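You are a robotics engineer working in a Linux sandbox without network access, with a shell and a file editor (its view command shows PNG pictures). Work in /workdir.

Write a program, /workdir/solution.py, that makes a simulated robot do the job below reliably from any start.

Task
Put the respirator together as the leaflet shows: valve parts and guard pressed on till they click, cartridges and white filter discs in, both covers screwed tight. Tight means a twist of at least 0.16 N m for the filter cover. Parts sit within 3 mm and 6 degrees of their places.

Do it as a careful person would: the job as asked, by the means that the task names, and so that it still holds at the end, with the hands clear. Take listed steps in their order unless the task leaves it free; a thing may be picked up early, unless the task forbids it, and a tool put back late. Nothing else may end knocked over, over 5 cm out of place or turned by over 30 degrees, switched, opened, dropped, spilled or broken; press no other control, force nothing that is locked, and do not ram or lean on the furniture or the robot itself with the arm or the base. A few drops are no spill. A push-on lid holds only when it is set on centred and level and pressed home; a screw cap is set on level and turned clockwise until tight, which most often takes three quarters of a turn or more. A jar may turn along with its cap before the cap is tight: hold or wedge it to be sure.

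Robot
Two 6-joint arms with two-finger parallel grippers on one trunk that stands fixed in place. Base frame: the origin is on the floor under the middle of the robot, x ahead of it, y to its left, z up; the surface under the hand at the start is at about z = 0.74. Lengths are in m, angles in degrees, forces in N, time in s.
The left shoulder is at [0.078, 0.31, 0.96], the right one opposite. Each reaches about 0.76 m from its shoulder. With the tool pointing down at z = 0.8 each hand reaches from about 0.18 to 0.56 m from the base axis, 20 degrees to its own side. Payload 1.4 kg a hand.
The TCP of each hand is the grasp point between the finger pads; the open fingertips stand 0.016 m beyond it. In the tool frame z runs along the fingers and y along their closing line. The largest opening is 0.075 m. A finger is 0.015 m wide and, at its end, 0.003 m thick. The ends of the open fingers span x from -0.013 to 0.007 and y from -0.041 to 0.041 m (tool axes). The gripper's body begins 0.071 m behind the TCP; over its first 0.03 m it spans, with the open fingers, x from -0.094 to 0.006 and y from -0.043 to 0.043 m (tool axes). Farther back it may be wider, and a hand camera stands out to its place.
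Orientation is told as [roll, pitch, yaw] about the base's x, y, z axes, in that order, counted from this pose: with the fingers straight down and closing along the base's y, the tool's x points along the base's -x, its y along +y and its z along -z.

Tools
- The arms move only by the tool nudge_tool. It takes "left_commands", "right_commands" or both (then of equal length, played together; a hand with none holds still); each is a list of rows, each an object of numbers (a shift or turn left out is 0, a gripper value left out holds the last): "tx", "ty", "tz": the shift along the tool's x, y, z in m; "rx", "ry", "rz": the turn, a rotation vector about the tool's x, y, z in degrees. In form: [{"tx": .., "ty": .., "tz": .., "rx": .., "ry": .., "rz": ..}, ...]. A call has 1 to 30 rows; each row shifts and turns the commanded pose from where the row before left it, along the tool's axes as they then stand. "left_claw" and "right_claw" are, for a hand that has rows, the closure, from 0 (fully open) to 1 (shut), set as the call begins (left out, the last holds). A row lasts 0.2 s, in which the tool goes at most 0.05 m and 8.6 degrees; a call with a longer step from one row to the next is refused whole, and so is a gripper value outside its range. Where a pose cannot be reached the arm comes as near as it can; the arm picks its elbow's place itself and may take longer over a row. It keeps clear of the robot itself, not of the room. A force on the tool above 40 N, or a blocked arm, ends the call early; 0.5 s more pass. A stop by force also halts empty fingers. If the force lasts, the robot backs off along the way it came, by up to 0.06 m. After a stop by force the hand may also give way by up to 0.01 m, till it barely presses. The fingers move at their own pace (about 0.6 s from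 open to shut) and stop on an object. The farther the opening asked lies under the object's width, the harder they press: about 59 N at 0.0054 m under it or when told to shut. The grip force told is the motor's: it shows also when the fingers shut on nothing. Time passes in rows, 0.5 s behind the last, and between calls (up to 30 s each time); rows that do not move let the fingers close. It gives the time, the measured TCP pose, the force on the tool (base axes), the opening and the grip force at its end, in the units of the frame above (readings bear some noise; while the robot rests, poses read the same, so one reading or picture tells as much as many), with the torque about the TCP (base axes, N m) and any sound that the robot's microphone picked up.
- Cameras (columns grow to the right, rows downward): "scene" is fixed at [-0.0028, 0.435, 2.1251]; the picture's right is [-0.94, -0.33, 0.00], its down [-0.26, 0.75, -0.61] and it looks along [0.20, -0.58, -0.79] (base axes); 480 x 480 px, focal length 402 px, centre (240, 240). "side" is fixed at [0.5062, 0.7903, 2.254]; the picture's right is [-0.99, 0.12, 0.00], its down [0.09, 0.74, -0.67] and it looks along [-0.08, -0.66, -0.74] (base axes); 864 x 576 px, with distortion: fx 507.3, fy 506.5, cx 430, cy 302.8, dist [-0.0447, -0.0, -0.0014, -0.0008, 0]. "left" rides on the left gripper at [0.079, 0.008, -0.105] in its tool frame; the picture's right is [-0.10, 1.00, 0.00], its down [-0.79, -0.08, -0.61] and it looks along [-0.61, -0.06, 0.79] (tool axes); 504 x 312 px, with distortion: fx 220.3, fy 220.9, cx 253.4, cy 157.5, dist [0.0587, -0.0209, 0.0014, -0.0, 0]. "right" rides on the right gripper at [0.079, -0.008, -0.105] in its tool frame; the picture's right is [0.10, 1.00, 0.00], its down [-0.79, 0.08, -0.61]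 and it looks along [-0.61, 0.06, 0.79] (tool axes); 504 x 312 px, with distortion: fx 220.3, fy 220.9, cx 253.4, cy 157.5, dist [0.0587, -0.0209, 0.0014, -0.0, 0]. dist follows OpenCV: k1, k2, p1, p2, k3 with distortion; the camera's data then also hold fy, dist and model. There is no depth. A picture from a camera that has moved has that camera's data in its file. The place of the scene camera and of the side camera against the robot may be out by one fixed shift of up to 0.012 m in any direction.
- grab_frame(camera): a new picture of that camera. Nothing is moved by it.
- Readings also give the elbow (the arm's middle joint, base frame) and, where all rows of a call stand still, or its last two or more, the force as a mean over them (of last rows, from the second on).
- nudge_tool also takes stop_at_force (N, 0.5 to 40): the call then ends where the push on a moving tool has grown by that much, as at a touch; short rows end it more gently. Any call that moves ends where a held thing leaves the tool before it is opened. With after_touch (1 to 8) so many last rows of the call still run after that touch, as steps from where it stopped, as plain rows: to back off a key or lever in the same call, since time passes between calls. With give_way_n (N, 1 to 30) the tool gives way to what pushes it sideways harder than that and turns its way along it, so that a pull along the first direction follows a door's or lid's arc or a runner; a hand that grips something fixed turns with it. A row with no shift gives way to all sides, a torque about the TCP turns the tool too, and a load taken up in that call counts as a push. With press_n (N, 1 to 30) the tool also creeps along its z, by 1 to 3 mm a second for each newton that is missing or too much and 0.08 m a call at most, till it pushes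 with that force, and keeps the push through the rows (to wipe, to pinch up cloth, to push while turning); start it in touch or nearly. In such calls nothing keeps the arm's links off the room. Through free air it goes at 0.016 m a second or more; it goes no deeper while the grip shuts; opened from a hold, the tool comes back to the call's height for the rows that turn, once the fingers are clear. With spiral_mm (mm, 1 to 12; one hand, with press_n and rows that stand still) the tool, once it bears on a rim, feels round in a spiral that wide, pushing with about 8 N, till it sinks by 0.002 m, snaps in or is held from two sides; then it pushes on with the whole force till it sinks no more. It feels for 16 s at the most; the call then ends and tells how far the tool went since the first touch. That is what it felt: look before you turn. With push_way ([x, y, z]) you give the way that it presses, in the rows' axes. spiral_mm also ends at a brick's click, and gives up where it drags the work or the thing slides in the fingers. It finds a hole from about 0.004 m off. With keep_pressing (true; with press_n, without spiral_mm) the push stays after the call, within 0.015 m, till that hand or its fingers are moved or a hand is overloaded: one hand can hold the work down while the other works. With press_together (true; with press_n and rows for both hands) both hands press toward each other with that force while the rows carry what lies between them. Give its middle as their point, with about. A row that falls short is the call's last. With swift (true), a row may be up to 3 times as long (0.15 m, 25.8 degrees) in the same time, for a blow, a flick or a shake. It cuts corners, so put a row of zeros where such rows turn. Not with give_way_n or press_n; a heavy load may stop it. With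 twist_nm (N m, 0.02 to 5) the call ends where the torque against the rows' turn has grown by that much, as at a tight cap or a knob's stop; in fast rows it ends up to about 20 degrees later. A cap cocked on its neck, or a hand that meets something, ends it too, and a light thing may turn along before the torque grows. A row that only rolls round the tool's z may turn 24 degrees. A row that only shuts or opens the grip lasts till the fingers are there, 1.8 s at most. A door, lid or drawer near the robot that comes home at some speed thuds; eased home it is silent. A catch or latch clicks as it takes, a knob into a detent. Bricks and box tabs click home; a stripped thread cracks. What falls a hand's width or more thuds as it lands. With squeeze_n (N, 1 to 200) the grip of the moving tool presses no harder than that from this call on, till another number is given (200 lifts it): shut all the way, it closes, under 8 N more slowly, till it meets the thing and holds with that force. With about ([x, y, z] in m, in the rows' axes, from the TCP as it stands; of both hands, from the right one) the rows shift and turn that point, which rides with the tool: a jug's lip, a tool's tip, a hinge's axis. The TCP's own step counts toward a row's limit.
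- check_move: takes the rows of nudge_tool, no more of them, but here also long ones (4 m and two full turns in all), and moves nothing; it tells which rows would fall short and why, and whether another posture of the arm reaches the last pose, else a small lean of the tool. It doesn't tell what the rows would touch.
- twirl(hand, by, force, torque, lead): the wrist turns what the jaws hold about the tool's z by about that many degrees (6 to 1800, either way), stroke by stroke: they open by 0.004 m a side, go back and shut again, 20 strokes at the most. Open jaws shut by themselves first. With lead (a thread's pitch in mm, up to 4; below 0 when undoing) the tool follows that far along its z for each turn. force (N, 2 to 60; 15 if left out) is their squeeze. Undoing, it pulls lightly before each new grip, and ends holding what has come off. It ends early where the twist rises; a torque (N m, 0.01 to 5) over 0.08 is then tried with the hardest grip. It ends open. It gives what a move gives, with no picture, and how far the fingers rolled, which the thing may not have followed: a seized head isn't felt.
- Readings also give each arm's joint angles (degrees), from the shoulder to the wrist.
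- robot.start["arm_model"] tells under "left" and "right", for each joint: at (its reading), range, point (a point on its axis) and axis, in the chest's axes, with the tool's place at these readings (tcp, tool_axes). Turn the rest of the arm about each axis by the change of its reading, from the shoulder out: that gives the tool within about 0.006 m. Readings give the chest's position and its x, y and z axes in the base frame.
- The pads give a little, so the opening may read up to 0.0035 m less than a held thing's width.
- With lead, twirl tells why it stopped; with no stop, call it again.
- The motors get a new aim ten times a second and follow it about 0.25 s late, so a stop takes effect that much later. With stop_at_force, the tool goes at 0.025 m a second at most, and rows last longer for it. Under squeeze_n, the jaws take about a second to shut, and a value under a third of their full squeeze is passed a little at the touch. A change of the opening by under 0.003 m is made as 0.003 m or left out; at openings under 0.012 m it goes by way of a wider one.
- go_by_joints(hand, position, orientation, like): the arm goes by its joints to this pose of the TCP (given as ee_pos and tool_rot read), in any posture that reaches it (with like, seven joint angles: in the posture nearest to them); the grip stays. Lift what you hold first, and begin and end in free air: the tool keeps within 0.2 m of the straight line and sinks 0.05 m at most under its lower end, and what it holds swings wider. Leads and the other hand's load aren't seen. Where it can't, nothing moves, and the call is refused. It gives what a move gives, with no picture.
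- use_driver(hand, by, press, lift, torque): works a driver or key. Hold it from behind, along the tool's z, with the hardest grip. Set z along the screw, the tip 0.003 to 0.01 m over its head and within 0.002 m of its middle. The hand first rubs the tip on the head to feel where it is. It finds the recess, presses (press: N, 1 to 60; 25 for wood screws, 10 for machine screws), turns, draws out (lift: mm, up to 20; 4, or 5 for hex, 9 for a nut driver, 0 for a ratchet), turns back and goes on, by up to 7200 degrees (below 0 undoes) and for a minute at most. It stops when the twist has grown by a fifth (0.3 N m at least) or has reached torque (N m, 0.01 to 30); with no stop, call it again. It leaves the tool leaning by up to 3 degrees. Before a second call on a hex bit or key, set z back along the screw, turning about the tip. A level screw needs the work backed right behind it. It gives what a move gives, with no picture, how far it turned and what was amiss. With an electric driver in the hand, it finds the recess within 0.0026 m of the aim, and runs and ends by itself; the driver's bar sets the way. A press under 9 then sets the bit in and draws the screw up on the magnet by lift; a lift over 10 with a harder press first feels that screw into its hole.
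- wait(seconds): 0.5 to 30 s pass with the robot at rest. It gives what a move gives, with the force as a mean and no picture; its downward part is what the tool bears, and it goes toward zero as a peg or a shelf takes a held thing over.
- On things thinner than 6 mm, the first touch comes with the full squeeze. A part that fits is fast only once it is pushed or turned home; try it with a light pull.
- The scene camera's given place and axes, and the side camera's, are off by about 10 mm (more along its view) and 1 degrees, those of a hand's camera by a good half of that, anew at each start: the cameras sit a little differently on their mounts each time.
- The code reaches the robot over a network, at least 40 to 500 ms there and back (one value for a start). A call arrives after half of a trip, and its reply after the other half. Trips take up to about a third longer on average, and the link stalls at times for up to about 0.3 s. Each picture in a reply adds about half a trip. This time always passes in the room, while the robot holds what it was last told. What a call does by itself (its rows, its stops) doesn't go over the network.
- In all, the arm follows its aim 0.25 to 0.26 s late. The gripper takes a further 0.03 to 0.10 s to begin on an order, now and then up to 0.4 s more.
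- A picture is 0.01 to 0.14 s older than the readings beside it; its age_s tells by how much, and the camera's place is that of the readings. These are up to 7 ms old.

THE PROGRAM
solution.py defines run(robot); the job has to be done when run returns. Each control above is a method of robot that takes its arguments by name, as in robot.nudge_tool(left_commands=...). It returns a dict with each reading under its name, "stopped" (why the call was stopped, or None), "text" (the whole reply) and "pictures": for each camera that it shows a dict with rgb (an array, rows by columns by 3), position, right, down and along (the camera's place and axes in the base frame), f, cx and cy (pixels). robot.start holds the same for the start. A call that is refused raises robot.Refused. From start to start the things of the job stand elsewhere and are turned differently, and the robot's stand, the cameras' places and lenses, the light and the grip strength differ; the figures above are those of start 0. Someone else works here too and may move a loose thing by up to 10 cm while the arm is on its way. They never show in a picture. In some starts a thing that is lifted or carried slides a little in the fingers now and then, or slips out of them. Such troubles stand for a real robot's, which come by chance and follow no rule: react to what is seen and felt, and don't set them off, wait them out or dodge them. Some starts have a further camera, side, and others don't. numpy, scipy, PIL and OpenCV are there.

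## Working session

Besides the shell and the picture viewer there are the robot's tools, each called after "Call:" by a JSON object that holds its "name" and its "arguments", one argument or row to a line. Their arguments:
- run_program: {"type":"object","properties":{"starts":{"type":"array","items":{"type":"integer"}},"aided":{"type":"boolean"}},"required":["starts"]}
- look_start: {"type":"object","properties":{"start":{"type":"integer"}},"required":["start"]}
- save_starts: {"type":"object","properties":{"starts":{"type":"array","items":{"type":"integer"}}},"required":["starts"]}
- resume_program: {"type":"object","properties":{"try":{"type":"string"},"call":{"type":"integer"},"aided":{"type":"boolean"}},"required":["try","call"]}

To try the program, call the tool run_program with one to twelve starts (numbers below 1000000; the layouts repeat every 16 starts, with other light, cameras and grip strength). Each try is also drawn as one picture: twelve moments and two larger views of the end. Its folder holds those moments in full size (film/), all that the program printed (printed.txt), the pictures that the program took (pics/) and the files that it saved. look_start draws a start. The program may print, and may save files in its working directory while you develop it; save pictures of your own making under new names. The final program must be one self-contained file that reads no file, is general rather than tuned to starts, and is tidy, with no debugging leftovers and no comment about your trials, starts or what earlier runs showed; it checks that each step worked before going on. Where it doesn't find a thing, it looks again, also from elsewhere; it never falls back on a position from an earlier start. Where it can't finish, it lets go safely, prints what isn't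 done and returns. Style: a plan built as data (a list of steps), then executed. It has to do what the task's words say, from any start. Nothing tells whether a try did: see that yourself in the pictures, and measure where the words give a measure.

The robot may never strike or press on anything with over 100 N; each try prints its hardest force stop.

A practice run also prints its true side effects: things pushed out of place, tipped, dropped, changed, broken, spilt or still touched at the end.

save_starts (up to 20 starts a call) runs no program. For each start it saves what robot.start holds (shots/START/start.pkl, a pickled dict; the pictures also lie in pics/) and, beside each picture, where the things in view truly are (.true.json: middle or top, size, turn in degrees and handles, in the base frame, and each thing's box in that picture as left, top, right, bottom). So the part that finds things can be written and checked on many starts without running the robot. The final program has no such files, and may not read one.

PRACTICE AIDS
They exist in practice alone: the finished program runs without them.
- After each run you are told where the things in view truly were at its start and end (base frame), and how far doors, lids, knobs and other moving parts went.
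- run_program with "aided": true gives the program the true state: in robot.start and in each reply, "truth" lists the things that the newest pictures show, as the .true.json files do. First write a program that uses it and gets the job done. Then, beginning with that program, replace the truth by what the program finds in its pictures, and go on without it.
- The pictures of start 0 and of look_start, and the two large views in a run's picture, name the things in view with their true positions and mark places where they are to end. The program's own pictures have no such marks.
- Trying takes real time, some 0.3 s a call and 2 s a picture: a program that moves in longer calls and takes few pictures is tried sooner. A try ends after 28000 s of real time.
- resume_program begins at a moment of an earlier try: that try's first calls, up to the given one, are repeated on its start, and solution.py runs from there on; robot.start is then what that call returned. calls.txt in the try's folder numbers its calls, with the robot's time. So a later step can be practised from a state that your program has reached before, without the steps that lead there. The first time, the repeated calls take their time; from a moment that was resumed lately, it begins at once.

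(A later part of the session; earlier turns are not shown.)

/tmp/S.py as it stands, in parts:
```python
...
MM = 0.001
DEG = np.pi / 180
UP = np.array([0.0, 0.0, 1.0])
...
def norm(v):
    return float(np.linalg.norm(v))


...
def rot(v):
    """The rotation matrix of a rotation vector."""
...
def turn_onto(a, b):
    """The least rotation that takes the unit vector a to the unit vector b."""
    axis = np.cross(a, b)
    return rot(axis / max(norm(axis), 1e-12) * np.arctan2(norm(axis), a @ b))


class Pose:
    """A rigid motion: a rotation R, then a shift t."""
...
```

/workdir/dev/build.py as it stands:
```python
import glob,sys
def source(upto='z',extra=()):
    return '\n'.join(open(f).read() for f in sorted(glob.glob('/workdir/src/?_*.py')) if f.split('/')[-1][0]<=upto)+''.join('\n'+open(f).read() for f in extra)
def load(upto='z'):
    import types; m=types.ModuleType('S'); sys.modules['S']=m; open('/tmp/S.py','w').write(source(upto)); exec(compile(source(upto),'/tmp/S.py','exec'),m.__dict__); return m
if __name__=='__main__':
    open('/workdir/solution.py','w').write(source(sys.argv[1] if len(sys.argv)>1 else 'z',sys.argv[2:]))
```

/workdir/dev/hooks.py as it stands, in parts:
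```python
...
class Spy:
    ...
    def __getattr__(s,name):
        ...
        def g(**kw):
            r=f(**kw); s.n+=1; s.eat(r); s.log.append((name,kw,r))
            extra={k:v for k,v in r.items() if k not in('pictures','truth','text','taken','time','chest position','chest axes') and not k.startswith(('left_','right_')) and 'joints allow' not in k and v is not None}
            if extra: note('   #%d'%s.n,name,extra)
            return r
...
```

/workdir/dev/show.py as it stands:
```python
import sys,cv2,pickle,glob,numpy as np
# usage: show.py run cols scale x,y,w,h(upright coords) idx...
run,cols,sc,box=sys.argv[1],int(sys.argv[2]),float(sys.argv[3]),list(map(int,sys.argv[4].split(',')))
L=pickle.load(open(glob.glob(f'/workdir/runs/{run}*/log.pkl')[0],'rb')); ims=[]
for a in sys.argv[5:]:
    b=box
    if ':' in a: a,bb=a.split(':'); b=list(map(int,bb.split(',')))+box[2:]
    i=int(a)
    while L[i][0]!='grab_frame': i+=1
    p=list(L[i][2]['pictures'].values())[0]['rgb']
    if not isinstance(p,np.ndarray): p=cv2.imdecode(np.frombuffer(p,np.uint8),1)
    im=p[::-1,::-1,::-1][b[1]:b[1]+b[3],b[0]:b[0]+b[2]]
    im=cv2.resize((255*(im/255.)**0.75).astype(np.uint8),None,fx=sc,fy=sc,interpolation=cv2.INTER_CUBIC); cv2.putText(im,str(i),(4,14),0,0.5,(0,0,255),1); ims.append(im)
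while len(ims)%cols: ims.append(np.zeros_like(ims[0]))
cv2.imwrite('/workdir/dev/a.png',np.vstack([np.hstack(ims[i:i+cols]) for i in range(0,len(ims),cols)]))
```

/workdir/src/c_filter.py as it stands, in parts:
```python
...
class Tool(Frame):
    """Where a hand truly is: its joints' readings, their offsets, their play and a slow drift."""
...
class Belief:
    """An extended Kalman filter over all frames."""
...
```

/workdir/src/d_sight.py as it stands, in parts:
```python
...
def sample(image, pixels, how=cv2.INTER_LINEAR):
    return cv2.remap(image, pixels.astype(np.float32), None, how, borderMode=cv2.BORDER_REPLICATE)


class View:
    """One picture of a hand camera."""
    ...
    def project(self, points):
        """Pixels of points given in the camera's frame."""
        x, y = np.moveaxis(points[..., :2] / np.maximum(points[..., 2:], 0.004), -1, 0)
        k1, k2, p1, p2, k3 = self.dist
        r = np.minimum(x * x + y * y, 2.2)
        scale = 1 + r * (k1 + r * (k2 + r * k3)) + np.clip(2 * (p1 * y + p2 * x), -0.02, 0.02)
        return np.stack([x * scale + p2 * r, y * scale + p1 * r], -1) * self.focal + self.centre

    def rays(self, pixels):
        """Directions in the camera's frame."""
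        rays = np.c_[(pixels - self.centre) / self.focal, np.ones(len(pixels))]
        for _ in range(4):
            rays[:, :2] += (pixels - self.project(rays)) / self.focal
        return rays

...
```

Call:
{"name": "resume_program", "arguments": {
  "try": "016_start1",
  "call": 223,
  "aided": true
}}

```text
start 1: the program crashed; ended at 569 s after 133 calls; force stops 1, the hardest at 42 N; side effects: mask cartridge1 is still touched; picture: runs/017_start1/film.png
truly, at the start (base frame, m): respirator facepiece middle [0.472, -0.148, 0.787], turned -88.0 degrees; filter cartridge middle [0.262, -0.056, 0.759], turned 175.0 degrees; white filter disc middle [0.364, 0.114, 0.758], turned -88.0 degrees; filter cartridge middle [0.265, -0.252, 0.759], turned 141.0 degrees; white filter disc middle [0.383, -0.416, 0.758], turned -88.0 degrees; valve seat middle [0.337, -0.051, 0.76], turned -16.0 degrees; orange valve disc middle [0.323, -0.153, 0.754], turned -88.0 degrees; valve guard middle [0.346, -0.217, 0.765], turned 89.0 degrees; blue valve disc middle [0.574, -0.023, 0.752], turned 136.0 degrees; filter cover middle [0.5, 0.193, 0.763], turned 21.0 degrees; blue valve disc middle [0.277, -0.356, 0.753], turned -142.0 degrees; filter cover middle [0.592, -0.428, 0.763], turned -96.0 degrees; respirator board middle [0.423, -0.15, 0.748], turned -88.0 degrees; respirator leaflet middle [0.707, -0.15, 0.873], turned -90.0 degrees
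truly, at the end (base frame, m): respirator facepiece middle [0.473, -0.149, 0.787], turned -87.0 degrees; filter cartridge middle [0.261, -0.056, 0.759], turned 174.0 degrees; white filter disc middle [0.364, 0.114, 0.758], turned -88.0 degrees; filter cartridge middle [0.251, -0.228, 0.757], turned 108.0 degrees; white filter disc middle [0.383, -0.416, 0.758], turned -88.0 degrees; valve seat middle [0.421, -0.152, 0.811], turned -33.0 degrees; orange valve disc middle [0.421, -0.152, 0.821], turned -92.0 degrees; valve guard middle [0.421, -0.152, 0.815], turned 107.0 degrees; blue valve disc middle [0.575, -0.023, 0.752], turned 135.0 degrees; filter cover middle [0.5, 0.193, 0.763], turned 21.0 degrees; blue valve disc middle [0.486, -0.196, 0.808], turned -61.0 degrees; filter cover middle [0.593, -0.428, 0.763], turned -96.0 degrees; respirator board middle [0.423, -0.15, 0.748], turned -88.0 degrees; respirator leaflet middle [0.707, -0.15, 0.873], turned -90.0 degrees
Traceback (most recent call last):
  File "solution.py", line 899, in run
    p=near(cell,'cartridge','right'); pick(cell,a,p,5,17,58,7)
                                      ~~~~^^^^^^^^^^^^^^^^^^^^
  File "solution.py", line 847, in pick
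    assert arm.reading('gripper_width')>0.002
           ^^^^^^^^^^^^^^^^^^^^^^^^^^^^^^^^^^
AssertionError
```

```bash
cd /workdir/runs/017* && cut -c1-175 log.txt | sed 's/face \[/f[/; s/  */ /g' | head -70
```

```text
 #34 nudge_tool {'right hand out of reach, approached as far as the arm can': 'row 2 (row 2: joint 3 at its end (1 is at the shoulder); short by 0.01 m and 2.0 degrees)'}
 look #52 pre_blue whi:100 blu:94
 at [ 2.7 -3.1 2.3]
#53 closed est [ 201.6 -199. -6.3] tilt 28.2 | true [ 202.1 -202.2 -1. ] t16 y-144.0 f[ 472. -147. 787.] -88 t0 F [-10.59, 3.88, 25.32] w 0.023 0.6
 #54 nudge_tool {'stopped': 'stopped in row 2 (right hand): the force on the tool passed its limit at 42 N (the readings are from after the stop); the commanded pose is now 
#54 closed est [ 201.6 -199. -6.3] tilt 28.2 | true [ 203.1 -202.2 -1. ] t24 y-143.0 f[ 472. -147. 787.] -88 t0 F [-10.33, 3.51, 24.31] w 0.0205 6.5
 #55 nudge_tool {'stops so far': '1, the hardest at 42 N'}
#55 closed est [ 201.6 -199. -6.3] tilt 28.2 | true [ 203.1 -202.2 -1. ] t26 y-143.0 f[ 472. -147. 787.] -88 t0 F [-1.85, -0.05, 4.79] w 0.0113 21.0
 #57 nudge_tool {'stops so far': '1, the hardest at 42 N'}
 look #58 held_blue whi:100 blu:100
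 in hand [-4.1 -0.1 21.7] [-14.2 0.3 -55.5]
#58 lifted est [ 204. -202.4 133.4] tilt 28.5 | true [ 202.9 -206.2 140. ] t26 y-143.0 f[ 472. -147. 787.] -88 t0 F [0.9, -0.1, -2.9] w 0.0119 6.4
 #59 nudge_tool {'stops so far': '1, the hardest at 42 N'}
 #61 nudge_tool {'stops so far': '1, the hardest at 42 N'}
 #63 nudge_tool {'stops so far': '1, the hardest at 42 N'}
 #65 nudge_tool {'stops so far': '1, the hardest at 42 N'}
 #66 nudge_tool {'stops so far': '1, the hardest at 42 N'}
 #67 nudge_tool {'stops so far': '1, the hardest at 42 N'}
 look #69 over_blue blu:38 fac:78
#69 over est [47.8 10. 82.1] tilt 0.2 | true [49.3 8.3 81. ] t7 y-62.0 f[ 472. -147. 787.] -88 t0 F [0.5, 0.2, 1.4] w 0.0119 5.9
 #70 nudge_tool {'stops so far': '1, the hardest at 42 N'}
 #71 nudge_tool {'stops so far': '1, the hardest at 42 N'}
 #72 nudge_tool {'stops so far': '1, the hardest at 42 N'}
#73 to 72 est [48.3 10.2 71.7] tilt 0.5 | true [49.4 9.3 71. ] t7 y-62.0 f[ 472. -147. 787.] -88 t0 F [-0.4, -0.6, 0.9] w 0.0126 6.8
 #74 nudge_tool {'stops so far': '1, the hardest at 42 N'}
 #75 nudge_tool {'stops so far': '1, the hardest at 42 N'}
 #76 nudge_tool {'stops so far': '1, the hardest at 42 N'}
#77 to 66 est [49.1 6.9 62.4] tilt 0.9 | true [49.3 7.3 64. ] t8 y-62.0 f[ 472. -147. 787.] -88 t0 F [-3.1, -0.6, -0.1] w 0.0126 6.5
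 #78 nudge_tool {'stops so far': '1, the hardest at 42 N'}
 #79 nudge_tool {'stops so far': '1, the hardest at 42 N'}
 #80 nudge_tool {'stops so far': '1, the hardest at 42 N'}
#81 to 62 est [48.4 10.1 62.7] tilt 0.7 | true [48.4 11.3 64. ] t7 y-62.0 f[ 472. -147. 787.] -88 t0 F [0.0, 1.1, -0.4] w 0.0126 6.3
 #82 nudge_tool {'stops so far': '1, the hardest at 42 N'}
 #83 nudge_tool {'stops so far': '1, the hardest at 42 N'}
 #84 nudge_tool {'stops so far': '1, the hardest at 42 N'}
#85 to 58 est [47.8 9.2 58.2] tilt 0.7 | true [48.4 11.3 59. ] t7 y-62.0 f[ 472. -147. 787.] -88 t0 F [-4.0, -0.9, -0.2] w 0.0126 6.9
 #86 nudge_tool {'stops so far': '1, the hardest at 42 N'}
 #87 nudge_tool {'stops so far': '1, the hardest at 42 N'}
 #88 nudge_tool {'stops so far': '1, the hardest at 42 N'}
#89 to 54 est [48.1 9.1 54.8] tilt 0.4 | true [48.4 11.3 56. ] t2 y-62.0 f[ 472. -147. 787.] -88 t0 F [-6.4, -1.1, 1.4] w 0.0126 6.0
 #90 nudge_tool {'stops so far': '1, the hardest at 42 N'}
 #91 nudge_tool {'stops so far': '1, the hardest at 42 N'}
 #92 nudge_tool {'stops so far': '1, the hardest at 42 N'}
#93 to 50 est [48. 9.5 54.3] tilt 0.4 | true [47.6 10.5 55. ] t1 y-62.0 f[ 473. -148. 787.] -87 t1 F [-9.4, -1.8, 5.3] w 0.0128 7.8
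 #94 nudge_tool {'stops so far': '1, the hardest at 42 N'}
 #95 nudge_tool {'stops so far': '1, the hardest at 42 N'}
#96 press 4 est [48.1 9.4 54.5] tilt 0.5 | true [48.7 11.5 55. ] t0 y-62.0 f[ 472. -148. 787.] -87 t0 F [2.73, 0.88, 4.78] w 0.0122 17.6
 #97 nudge_tool {'stops so far': '1, the hardest at 42 N'}
#98 press 8 est [48.3 9.2 54.4] tilt 0.8 | true [48.7 11.5 55. ] t0 y-62.0 f[ 472. -148. 787.] -87 t0 F [0.04, 0.12, 6.59] w 0.0122 17.7
 #99 nudge_tool {'stops so far': '1, the hardest at 42 N'}
#100 press 12 est [48.3 9.2 54.5] tilt 1.0 | true [48.7 11.5 55. ] t0 y-62.0 f[ 472. -148. 787.] -87 t1 F [-0.73, 0.16, 11.14] w 0.0122 18.3
 #101 nudge_tool {'stops so far': '1, the hardest at 42 N'}
#102 press 16 est [48.3 9.4 54.4] tilt 2.1 | true [48.6 10.5 54. ] t2 y-62.0 f[ 473. -149. 788.] -87 t2 F [-2.83, -0.38, 14.12] w 0.0122 18.1
 #103 nudge_tool {'stops so far': '1, the hardest at 42 N'}
#104 press 20 est [48.8 9.4 51.4] tilt 3.4 | true [49.9 10.5 52. ] t3 y-61.0 f[ 473. -150. 789.] -86 t3 F [0.5, 0.12, 16.98] w 0.0122 18.1
 #105 nudge_tool {'heard': 'snap', 'stops so far': '1, the hardest at 42 N'}
#106 press 25 est [48.7 9.1 50.5] tilt 4.4 | true [49.9 10.5 50. ] t4 y-61.0 f[ 473. -151. 790.] -86 t5 F [-2.01, -0.85, 20.83] w 0.0122 19.2
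 #107 nudge_tool {'stops so far': '1, the hardest at 42 N'}
 #108 nudge_tool {'stops so far': '1, the hardest at 42 N'}
 #109 nudge_tool {'stops so far': '1, the hardest at 42 N'}
#110 opened est [46.9 13. 55.4] tilt 6.3 | true [47.6 10.5 54. ] t0 y-61.0 f[ 473. -149. 787.] -87 t0 F [0.24, 0.71, 0.01] w 0.0223 0.1
 #111 nudge_tool {'stops so far': '1, the hardest at 42 N'}
 look #113 done_blue fac:79 blu:100
#113 left est [47.5 10.7 54.2] tilt 0.2 | true [47.6 10.5 54. ] t0 y-61.0 f[ 473. -149. 787.] -87 t0 F [-1.5, 0.6, -2.4] w 0.0223 0.0
 #114 nudge_tool {'stops so far': '1, the hardest at 42 N'}
 #116 nudge_tool {'stops so far': '1, the hardest at 42 N'}
 #118 nudge_tool {'stops so far': '1, the hardest at 42 N'}
 #120 nudge_tool {'stops so far': '1, the hardest at 42 N'}
 #121 nudge_tool {'stops so far': '1, the hardest at 42 N'}
 #122 nudge_tool {'stops so far': '1, the hardest at 42 N'}
```

```bash
cd /workdir && sed -i "s/'taken','time'/'taken','stops so far','time'/" dev/hooks.py && cd runs/017* && grep -v "stops so far': '1, the hardest at 42 N'}$" log.txt | tail -5 | cut -c1-250; grep '#54 nudge' log.txt; cd /workdir; python3 - <<'E'
import sys,pickle; sys.path.insert(0,'dev')
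import build; build.load('a'); from S import *
np.set_printoptions(precision=2,suppress=True,linewidth=200)
L=pickle.load(open('runs/017_start1/log.pkl','rb')); h='right'
for i in list(range(30,58))+list(range(114,134)):
    n,kw,r=L[i]
    if n=='nudge_tool': print(i,r['right_ee_pos'],r['right_tool_rot'],r['right_ft_force'],r['right_joint angles'],r['right_gripper_width'])
E
python3 dev/show.py 017 3 1.3 0,0,504,312 33 35 37 52 119 132
```

```text
  look #113 done_blue fac:79 blu:100
#113 left est [47.5 10.7 54.2] tilt 0.2 | true [47.6 10.5 54. ] t0 y-61.0 face [ 473. -149.  787.] -87 t0 F [-1.5, 0.6, -2.4] w 0.0223 0.0
  look #132 pre_cartridge whi:64 car:34
  at [-0.4 -0.5  0.6]
#133 closed est [  87.9 -218.4    1.3] tilt 17.6 | true [  67.3 -225.8   -4. ] t9 y108.0 face [ 473. -149.  787.] -87 t0 F [-0.95, -0.42, 2.23] w 0.0 36.8
   #54 nudge_tool {'stopped': 'stopped in row 2 (right hand): the force on the tool passed its limit at 42 N (the readings are from after the stop); the commanded pose is now the measured one', 'stops so far': '1, the hardest at 42 N', 'stopped in row 2 (right hand)': 'the force on the tool passed its limit at 42 N (the readings are from after the stop); the commanded pose is now the measured one'}
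30 [0.2755, -0.3536, 0.9082] [25.8, -24.0, -82.7] [2.5, -0.2, 2.4] [-16.7, -37.9, 0.0, 151.6, 32.6, 99.0, 57.6] 0.0268
32 [0.2629, -0.3551, 0.7942] [25.9, -22.6, -83.1] [0.9, 2.8, 3.4] [-20.0, -16.3, 0.0, 173.4, -10.4, 96.4, 55.9] 0.0268
34 [0.2671, -0.3552, 0.7851] [26.9, -23.8, -83.4] [-1.4, -0.5, 3.5] [-18.9, -10.4, 0.0, 174.9, -19.1, 97.5, 56.4] 0.0268
36 [0.2658, -0.353, 0.7711] [25.6, -22.9, -82.7] [-1.8, 0.1, 3.9] [-18.6, -2.5, 0.0, 175.2, -25.7, 97.3, 56.7] 0.0268
37 [0.2695, -0.3536, 0.7728] [26.6, -23.1, -83.0] [-1.1, -0.6, 2.7] [-18.5, -2.3, 0.0, 175.2, -26.8, 97.1, 56.8] 0.0268
38 [0.2702, -0.3534, 0.7733] [26.8, -23.1, -83.1] [-1.2, -0.7, 1.8] [-18.5, -2.3, 0.0, 175.2, -27.0, 97.1, 56.9] 0.0268
39 [0.2701, -0.3546, 0.7734] [26.7, -23.6, -83.4] [2.1, -2.2, -2.4] [-18.3, -2.5, 0.0, 175.2, -27.1, 97.7, 57.0] 0.0268
40 [0.2671, -0.3541, 0.7722] [26.1, -23.3, -83.2] [-0.9, 0.3, -4.3] [-18.5, -2.6, 0.0, 175.4, -26.4, 97.7, 57.0] 0.0268
41 [0.2706, -0.354, 0.7741] [27.0, -23.7, -83.3] [0.7, -0.2, -1.2] [-18.1, -2.7, 0.0, 175.4, -27.2, 97.8, 57.1] 0.0268
42 [0.2673, -0.3535, 0.7707] [26.0, -23.3, -83.1] [0.4, 2.1, 2.4] [-18.2, -1.6, 0.0, 175.4, -27.3, 97.9, 57.1] 0.0268
43 [0.2688, -0.3538, 0.7714] [26.3, -23.5, -83.2] [2.1, 0.0, -3.3] [-18.1, -1.9, 0.0, 175.4, -27.4, 97.9, 57.2] 0.0268
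44 [0.2712, -0.3524, 0.7603] [26.7, -23.4, -83.3] [-6.6, 1.8, 16.0] [-17.5, 6.2, 0.0, 175.8, -36.0, 98.0, 57.7] 0.0268
45 [0.271, -0.3531, 0.7605] [26.8, -23.6, -83.5] [-5.2, 2.6, 12.2] [-17.7, 6.2, 0.0, 175.9, -36.3, 98.1, 57.7] 0.0266
46 [0.2712, -0.3527, 0.7603] [27.2, -23.8, -83.6] [-9.7, 2.9, 18.3] [-17.5, 6.7, 0.0, 176.3, -37.7, 98.2, 57.7] 0.0268
47 [0.2714, -0.3528, 0.7604] [27.3, -23.8, -83.6] [-8.7, 3.2, 15.0] [-17.5, 6.7, 0.0, 176.3, -37.8, 98.1, 57.6] 0.0268
48 [0.2715, -0.3528, 0.7606] [27.3, -23.8, -83.6] [-7.3, 1.1, 11.6] [-17.5, 6.7, 0.0, 176.3, -37.8, 98.2, 57.7] 0.0268
49 [0.2716, -0.353, 0.761] [27.3, -23.8, -83.6] [-6.2, 2.0, 6.2] [-17.5, 6.6, 0.0, 176.3, -37.7, 98.2, 57.7] 0.0268
50 [0.2718, -0.3528, 0.7611] [27.4, -23.8, -83.6] [-6.9, 2.2, 10.3] [-17.5, 6.7, 0.0, 176.3, -37.8, 98.2, 57.7] 0.0268
51 [0.2719, -0.3533, 0.7608] [27.4, -24.0, -83.4] [-10.0, 4.8, 23.4] [-17.6, 6.9, 0.0, 176.3, -38.3, 98.0, 57.3] 0.0268
53 [0.2708, -0.3539, 0.7596] [27.0, -24.1, -83.2] [-10.4, 3.8, 25.0] [-17.6, 7.1, 0.0, 176.4, -38.2, 98.3, 57.2] 0.023
54 [0.2701, -0.3528, 0.76] [26.8, -24.0, -82.9] [-2.7, 1.3, 6.9] [-17.6, 6.7, 0.0, 176.4, -37.7, 98.2, 57.0] 0.0205
55 [0.2723, -0.3524, 0.7613] [27.5, -23.8, -83.1] [-0.8, 0.5, 4.8] [-17.6, 6.6, 0.0, 176.3, -38.0, 97.7, 57.1] 0.0113
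57 [0.2689, -0.3512, 0.9041] [27.5, -24.1, -83.3] [0.9, -0.1, -2.9] [-17.2, -41.6, 0.0, 154.5, 32.0, 98.3, 57.5] 0.0119
114 [0.2773, -0.2555, 0.9041] [7.5, 12.4, 10.4] [5.3, 1.1, -0.8] [7.1, 13.4, 0.0, 111.0, 68.4, 83.3, -3.2] 0.072
116 [0.2825, -0.2553, 0.8113] [6.4, 12.1, 10.2] [0.3, -2.1, 1.7] [7.6, 24.5, 0.0, 120.0, 47.9, 84.2, -2.6] 0.072
118 [0.2749, -0.2505, 0.7928] [6.3, 12.3, 10.3] [-0.5, -0.4, 2.8] [8.8, 26.4, 0.0, 122.7, 43.3, 84.0, -1.5] 0.072
120 [0.2736, -0.2509, 0.7932] [6.3, 12.6, 10.2] [0.0, -1.0, -0.8] [8.7, 26.4, 0.0, 122.8, 43.7, 84.0, -1.4] 0.072
121 [0.2698, -0.2518, 0.7951] [6.3, 13.7, 10.1] [-0.2, 0.5, -0.6] [8.6, 26.4, 0.0, 122.7, 44.7, 84.0, -1.5] 0.072
122 [0.2717, -0.2519, 0.7922] [6.4, 13.3, 10.1] [-1.8, 0.6, 1.4] [8.5, 26.8, 0.0, 122.7, 44.0, 84.0, -1.6] 0.072
123 [0.2718, -0.2519, 0.7933] [6.3, 13.2, 10.1] [4.0, 0.4, -3.7] [8.5, 26.6, 0.0, 122.7, 44.0, 84.0, -1.6] 0.072
124 [0.2723, -0.2514, 0.7939] [6.4, 13.0, 10.2] [2.1, -1.0, -1.8] [8.7, 26.4, 0.0, 122.7, 44.0, 84.0, -1.5] 0.072
125 [0.2713, -0.2512, 0.7942] [6.3, 13.2, 10.3] [1.3, -0.1, -1.6] [8.7, 26.4, 0.0, 122.7, 44.3, 84.0, -1.5] 0.072
126 [0.2699, -0.2509, 0.7812] [6.3, 14.3, 10.1] [-0.8, -0.4, -0.7] [8.8, 29.3, 0.0, 122.7, 42.4, 84.0, -1.3] 0.072
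127 [0.2694, -0.2505, 0.7814] [6.6, 14.4, 10.1] [-0.9, -0.8, 1.5] [8.7, 29.3, 0.0, 122.7, 42.5, 83.7, -1.4] 0.072
128 [0.2663, -0.2511, 0.7811] [6.7, 15.3, 10.1] [-0.4, 1.1, 1.0] [8.6, 29.7, 0.0, 122.7, 43.0, 83.7, -1.4] 0.072
129 [0.2685, -0.2501, 0.7803] [6.8, 14.7, 10.2] [1.5, 0.0, -1.7] [8.8, 29.6, 0.0, 122.7, 42.5, 83.5, -1.4] 0.072
130 [0.2694, -0.2511, 0.7813] [6.4, 14.3, 10.0] [2.1, 0.0, -1.9] [8.7, 29.3, 0.0, 122.7, 42.5, 83.9, -1.3] 0.072
131 [0.2681, -0.251, 0.7828] [6.5, 14.7, 10.1] [1.4, 0.4, -2.2] [8.7, 29.1, 0.0, 122.7, 43.0, 83.8, -1.3] 0.072
133 [0.2637, -0.2522, 0.7914] [6.5, 15.7, 10.2] [-2.1, -0.3, 3.1] [8.6, 27.9, 0.0, 122.6, 45.4, 83.9, -1.5] 0.0
```

View /workdir/dev/a.png

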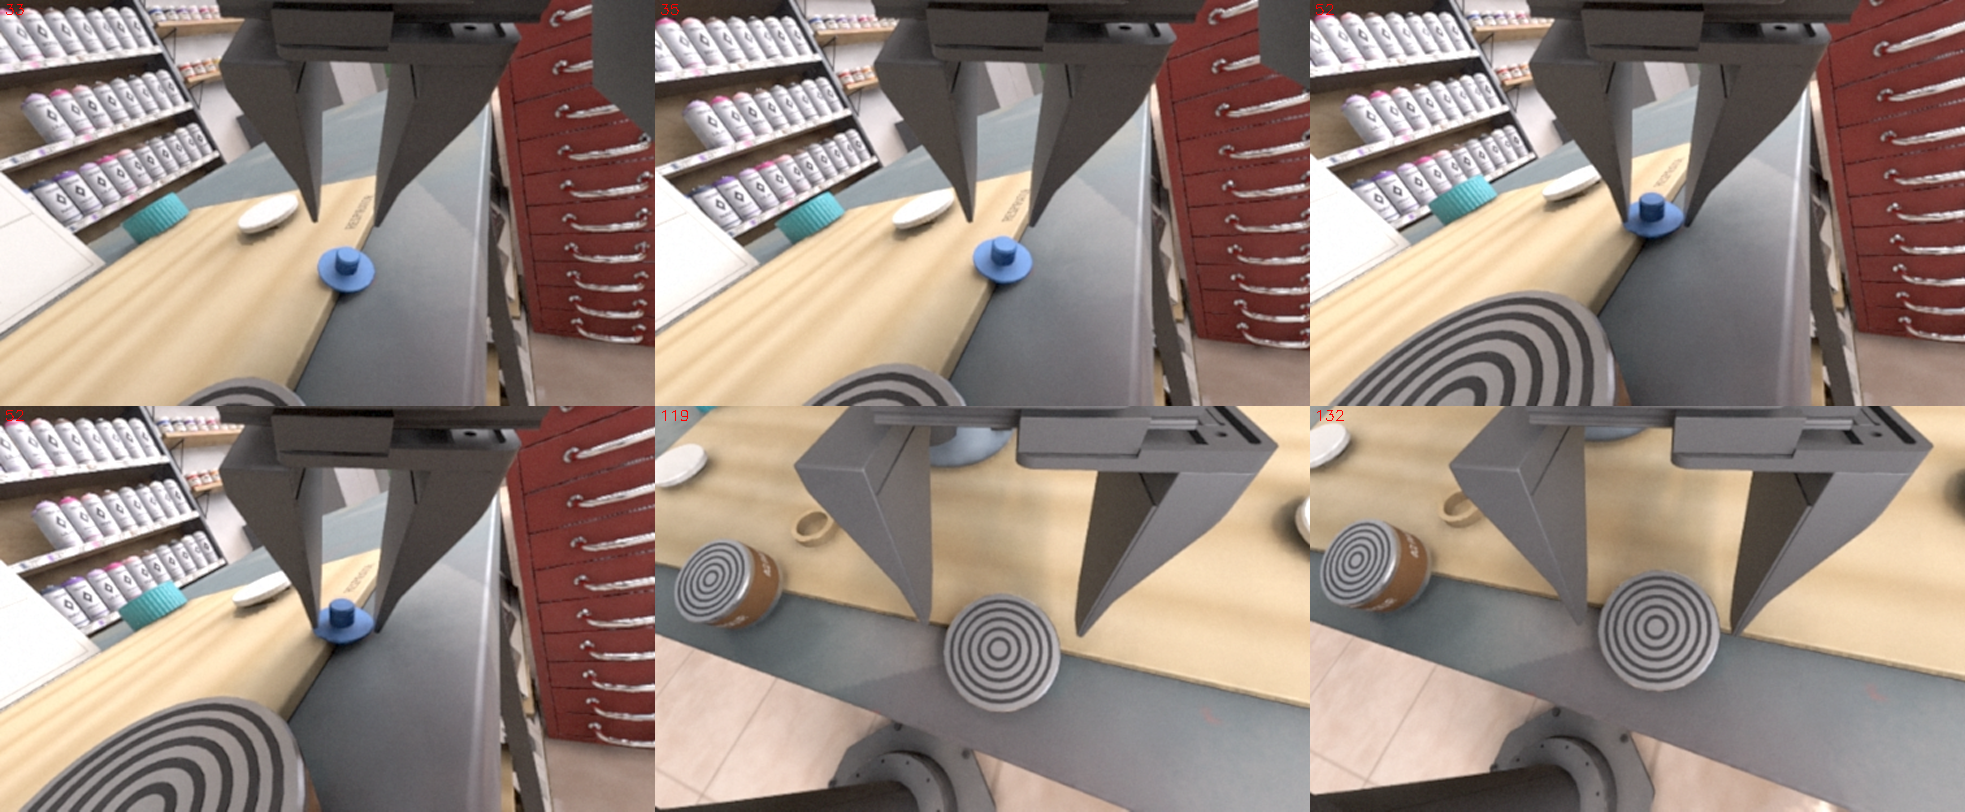

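```bash
cd /workdir && cat > dev/t_ring.py <<'E'
import sys,pickle; sys.path.insert(0,'dev')
import build; build.load('d'); from S import *
from scipy.optimize import minimize
np.set_printoptions(precision=2,suppress=True,linewidth=200)
L=pickle.load(open('runs/017_start1/log.pkl','rb'))
B=Belief(); t=Tool(B,'right',np.zeros(6))
for i,c,rp in ((119,(265,187),45),(132,(264,170),47)):
    v=View(t,L[i][2]['pictures']['right'],[t]); u=np.array([503-c[0],311-c[1]],float)
    d=v.rays(u[None])[0]; d/=norm(d); P0=Pose(d*0.029*220/rp,turn_onto(UP,-d))
    r=np.arange(0,34,0.25)*MM; a=np.arange(48)*np.pi/24; X=np.stack([r[:,None]*np.cos(a),r[:,None]*np.sin(a),0*a+0*r[:,None]],-1)
    def prof(x): return sample(v.rgb,v.project((P0@Pose([x[0]*MM,x[1]*MM,0],rot([x[2]*DEG*5,x[3]*DEG*5,0])))(X)),cv2.INTER_CUBIC)
    f=lambda x:-prof(x)[:108].mean((1,2)).var()
    best=min((minimize(f,[x0,y0,a0,b0],method='Nelder-Mead',options=dict(initial_simplex=np.vstack([np.zeros(4),np.eye(4)])+[x0,y0,a0,b0])) for x0 in(-1,1) for y0 in(-1,1) for a0 in (-2,2) for b0 in (-2,2)),key=lambda o:o.fun)
    p=prof(best.x); g=np.gradient(p.mean((1,2))); k=[j for j in range(1,110) if abs(g[j])>3 and abs(g[j])>=abs(g[j-1]) and abs(g[j])>abs(g[j+1])]
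    e=[(j+0.5*(g[j-1]-g[j+1])/(g[j-1]-2*g[j]+g[j+1]))*.25 for j in k]
    gb=np.gradient((p[...,2]-p[...,0]),axis=0)[104:]; print(best.x,np.array(e),'outer',(104+gb.argmin(0))[gb.min(0)<-6]*.25)
E
python3 dev/t_ring.py; python3 dev/show.py 017 3 4 150,90,170,150 119:180,120 119:0,100 113:170,130 85:170,100 113:170,60 69:170,100
```

```text
[ 0.05 -0.65  2.4  -0.02] [ 4.06  5.95  9.   10.91 13.95 15.85 18.88 20.8  23.33 25.23] outer [28.75 28.25 28.75 28.5  28.75 28.   28.5  28.5  28.5  28.25 28.25]
[-0.36  0.9   2.09 -1.71] [ 4.04  5.97  9.02 10.95 14.01 15.95 18.96 20.9  23.42 25.37] outer [29.   28.75 28.75 28.75 28.5 ]
```

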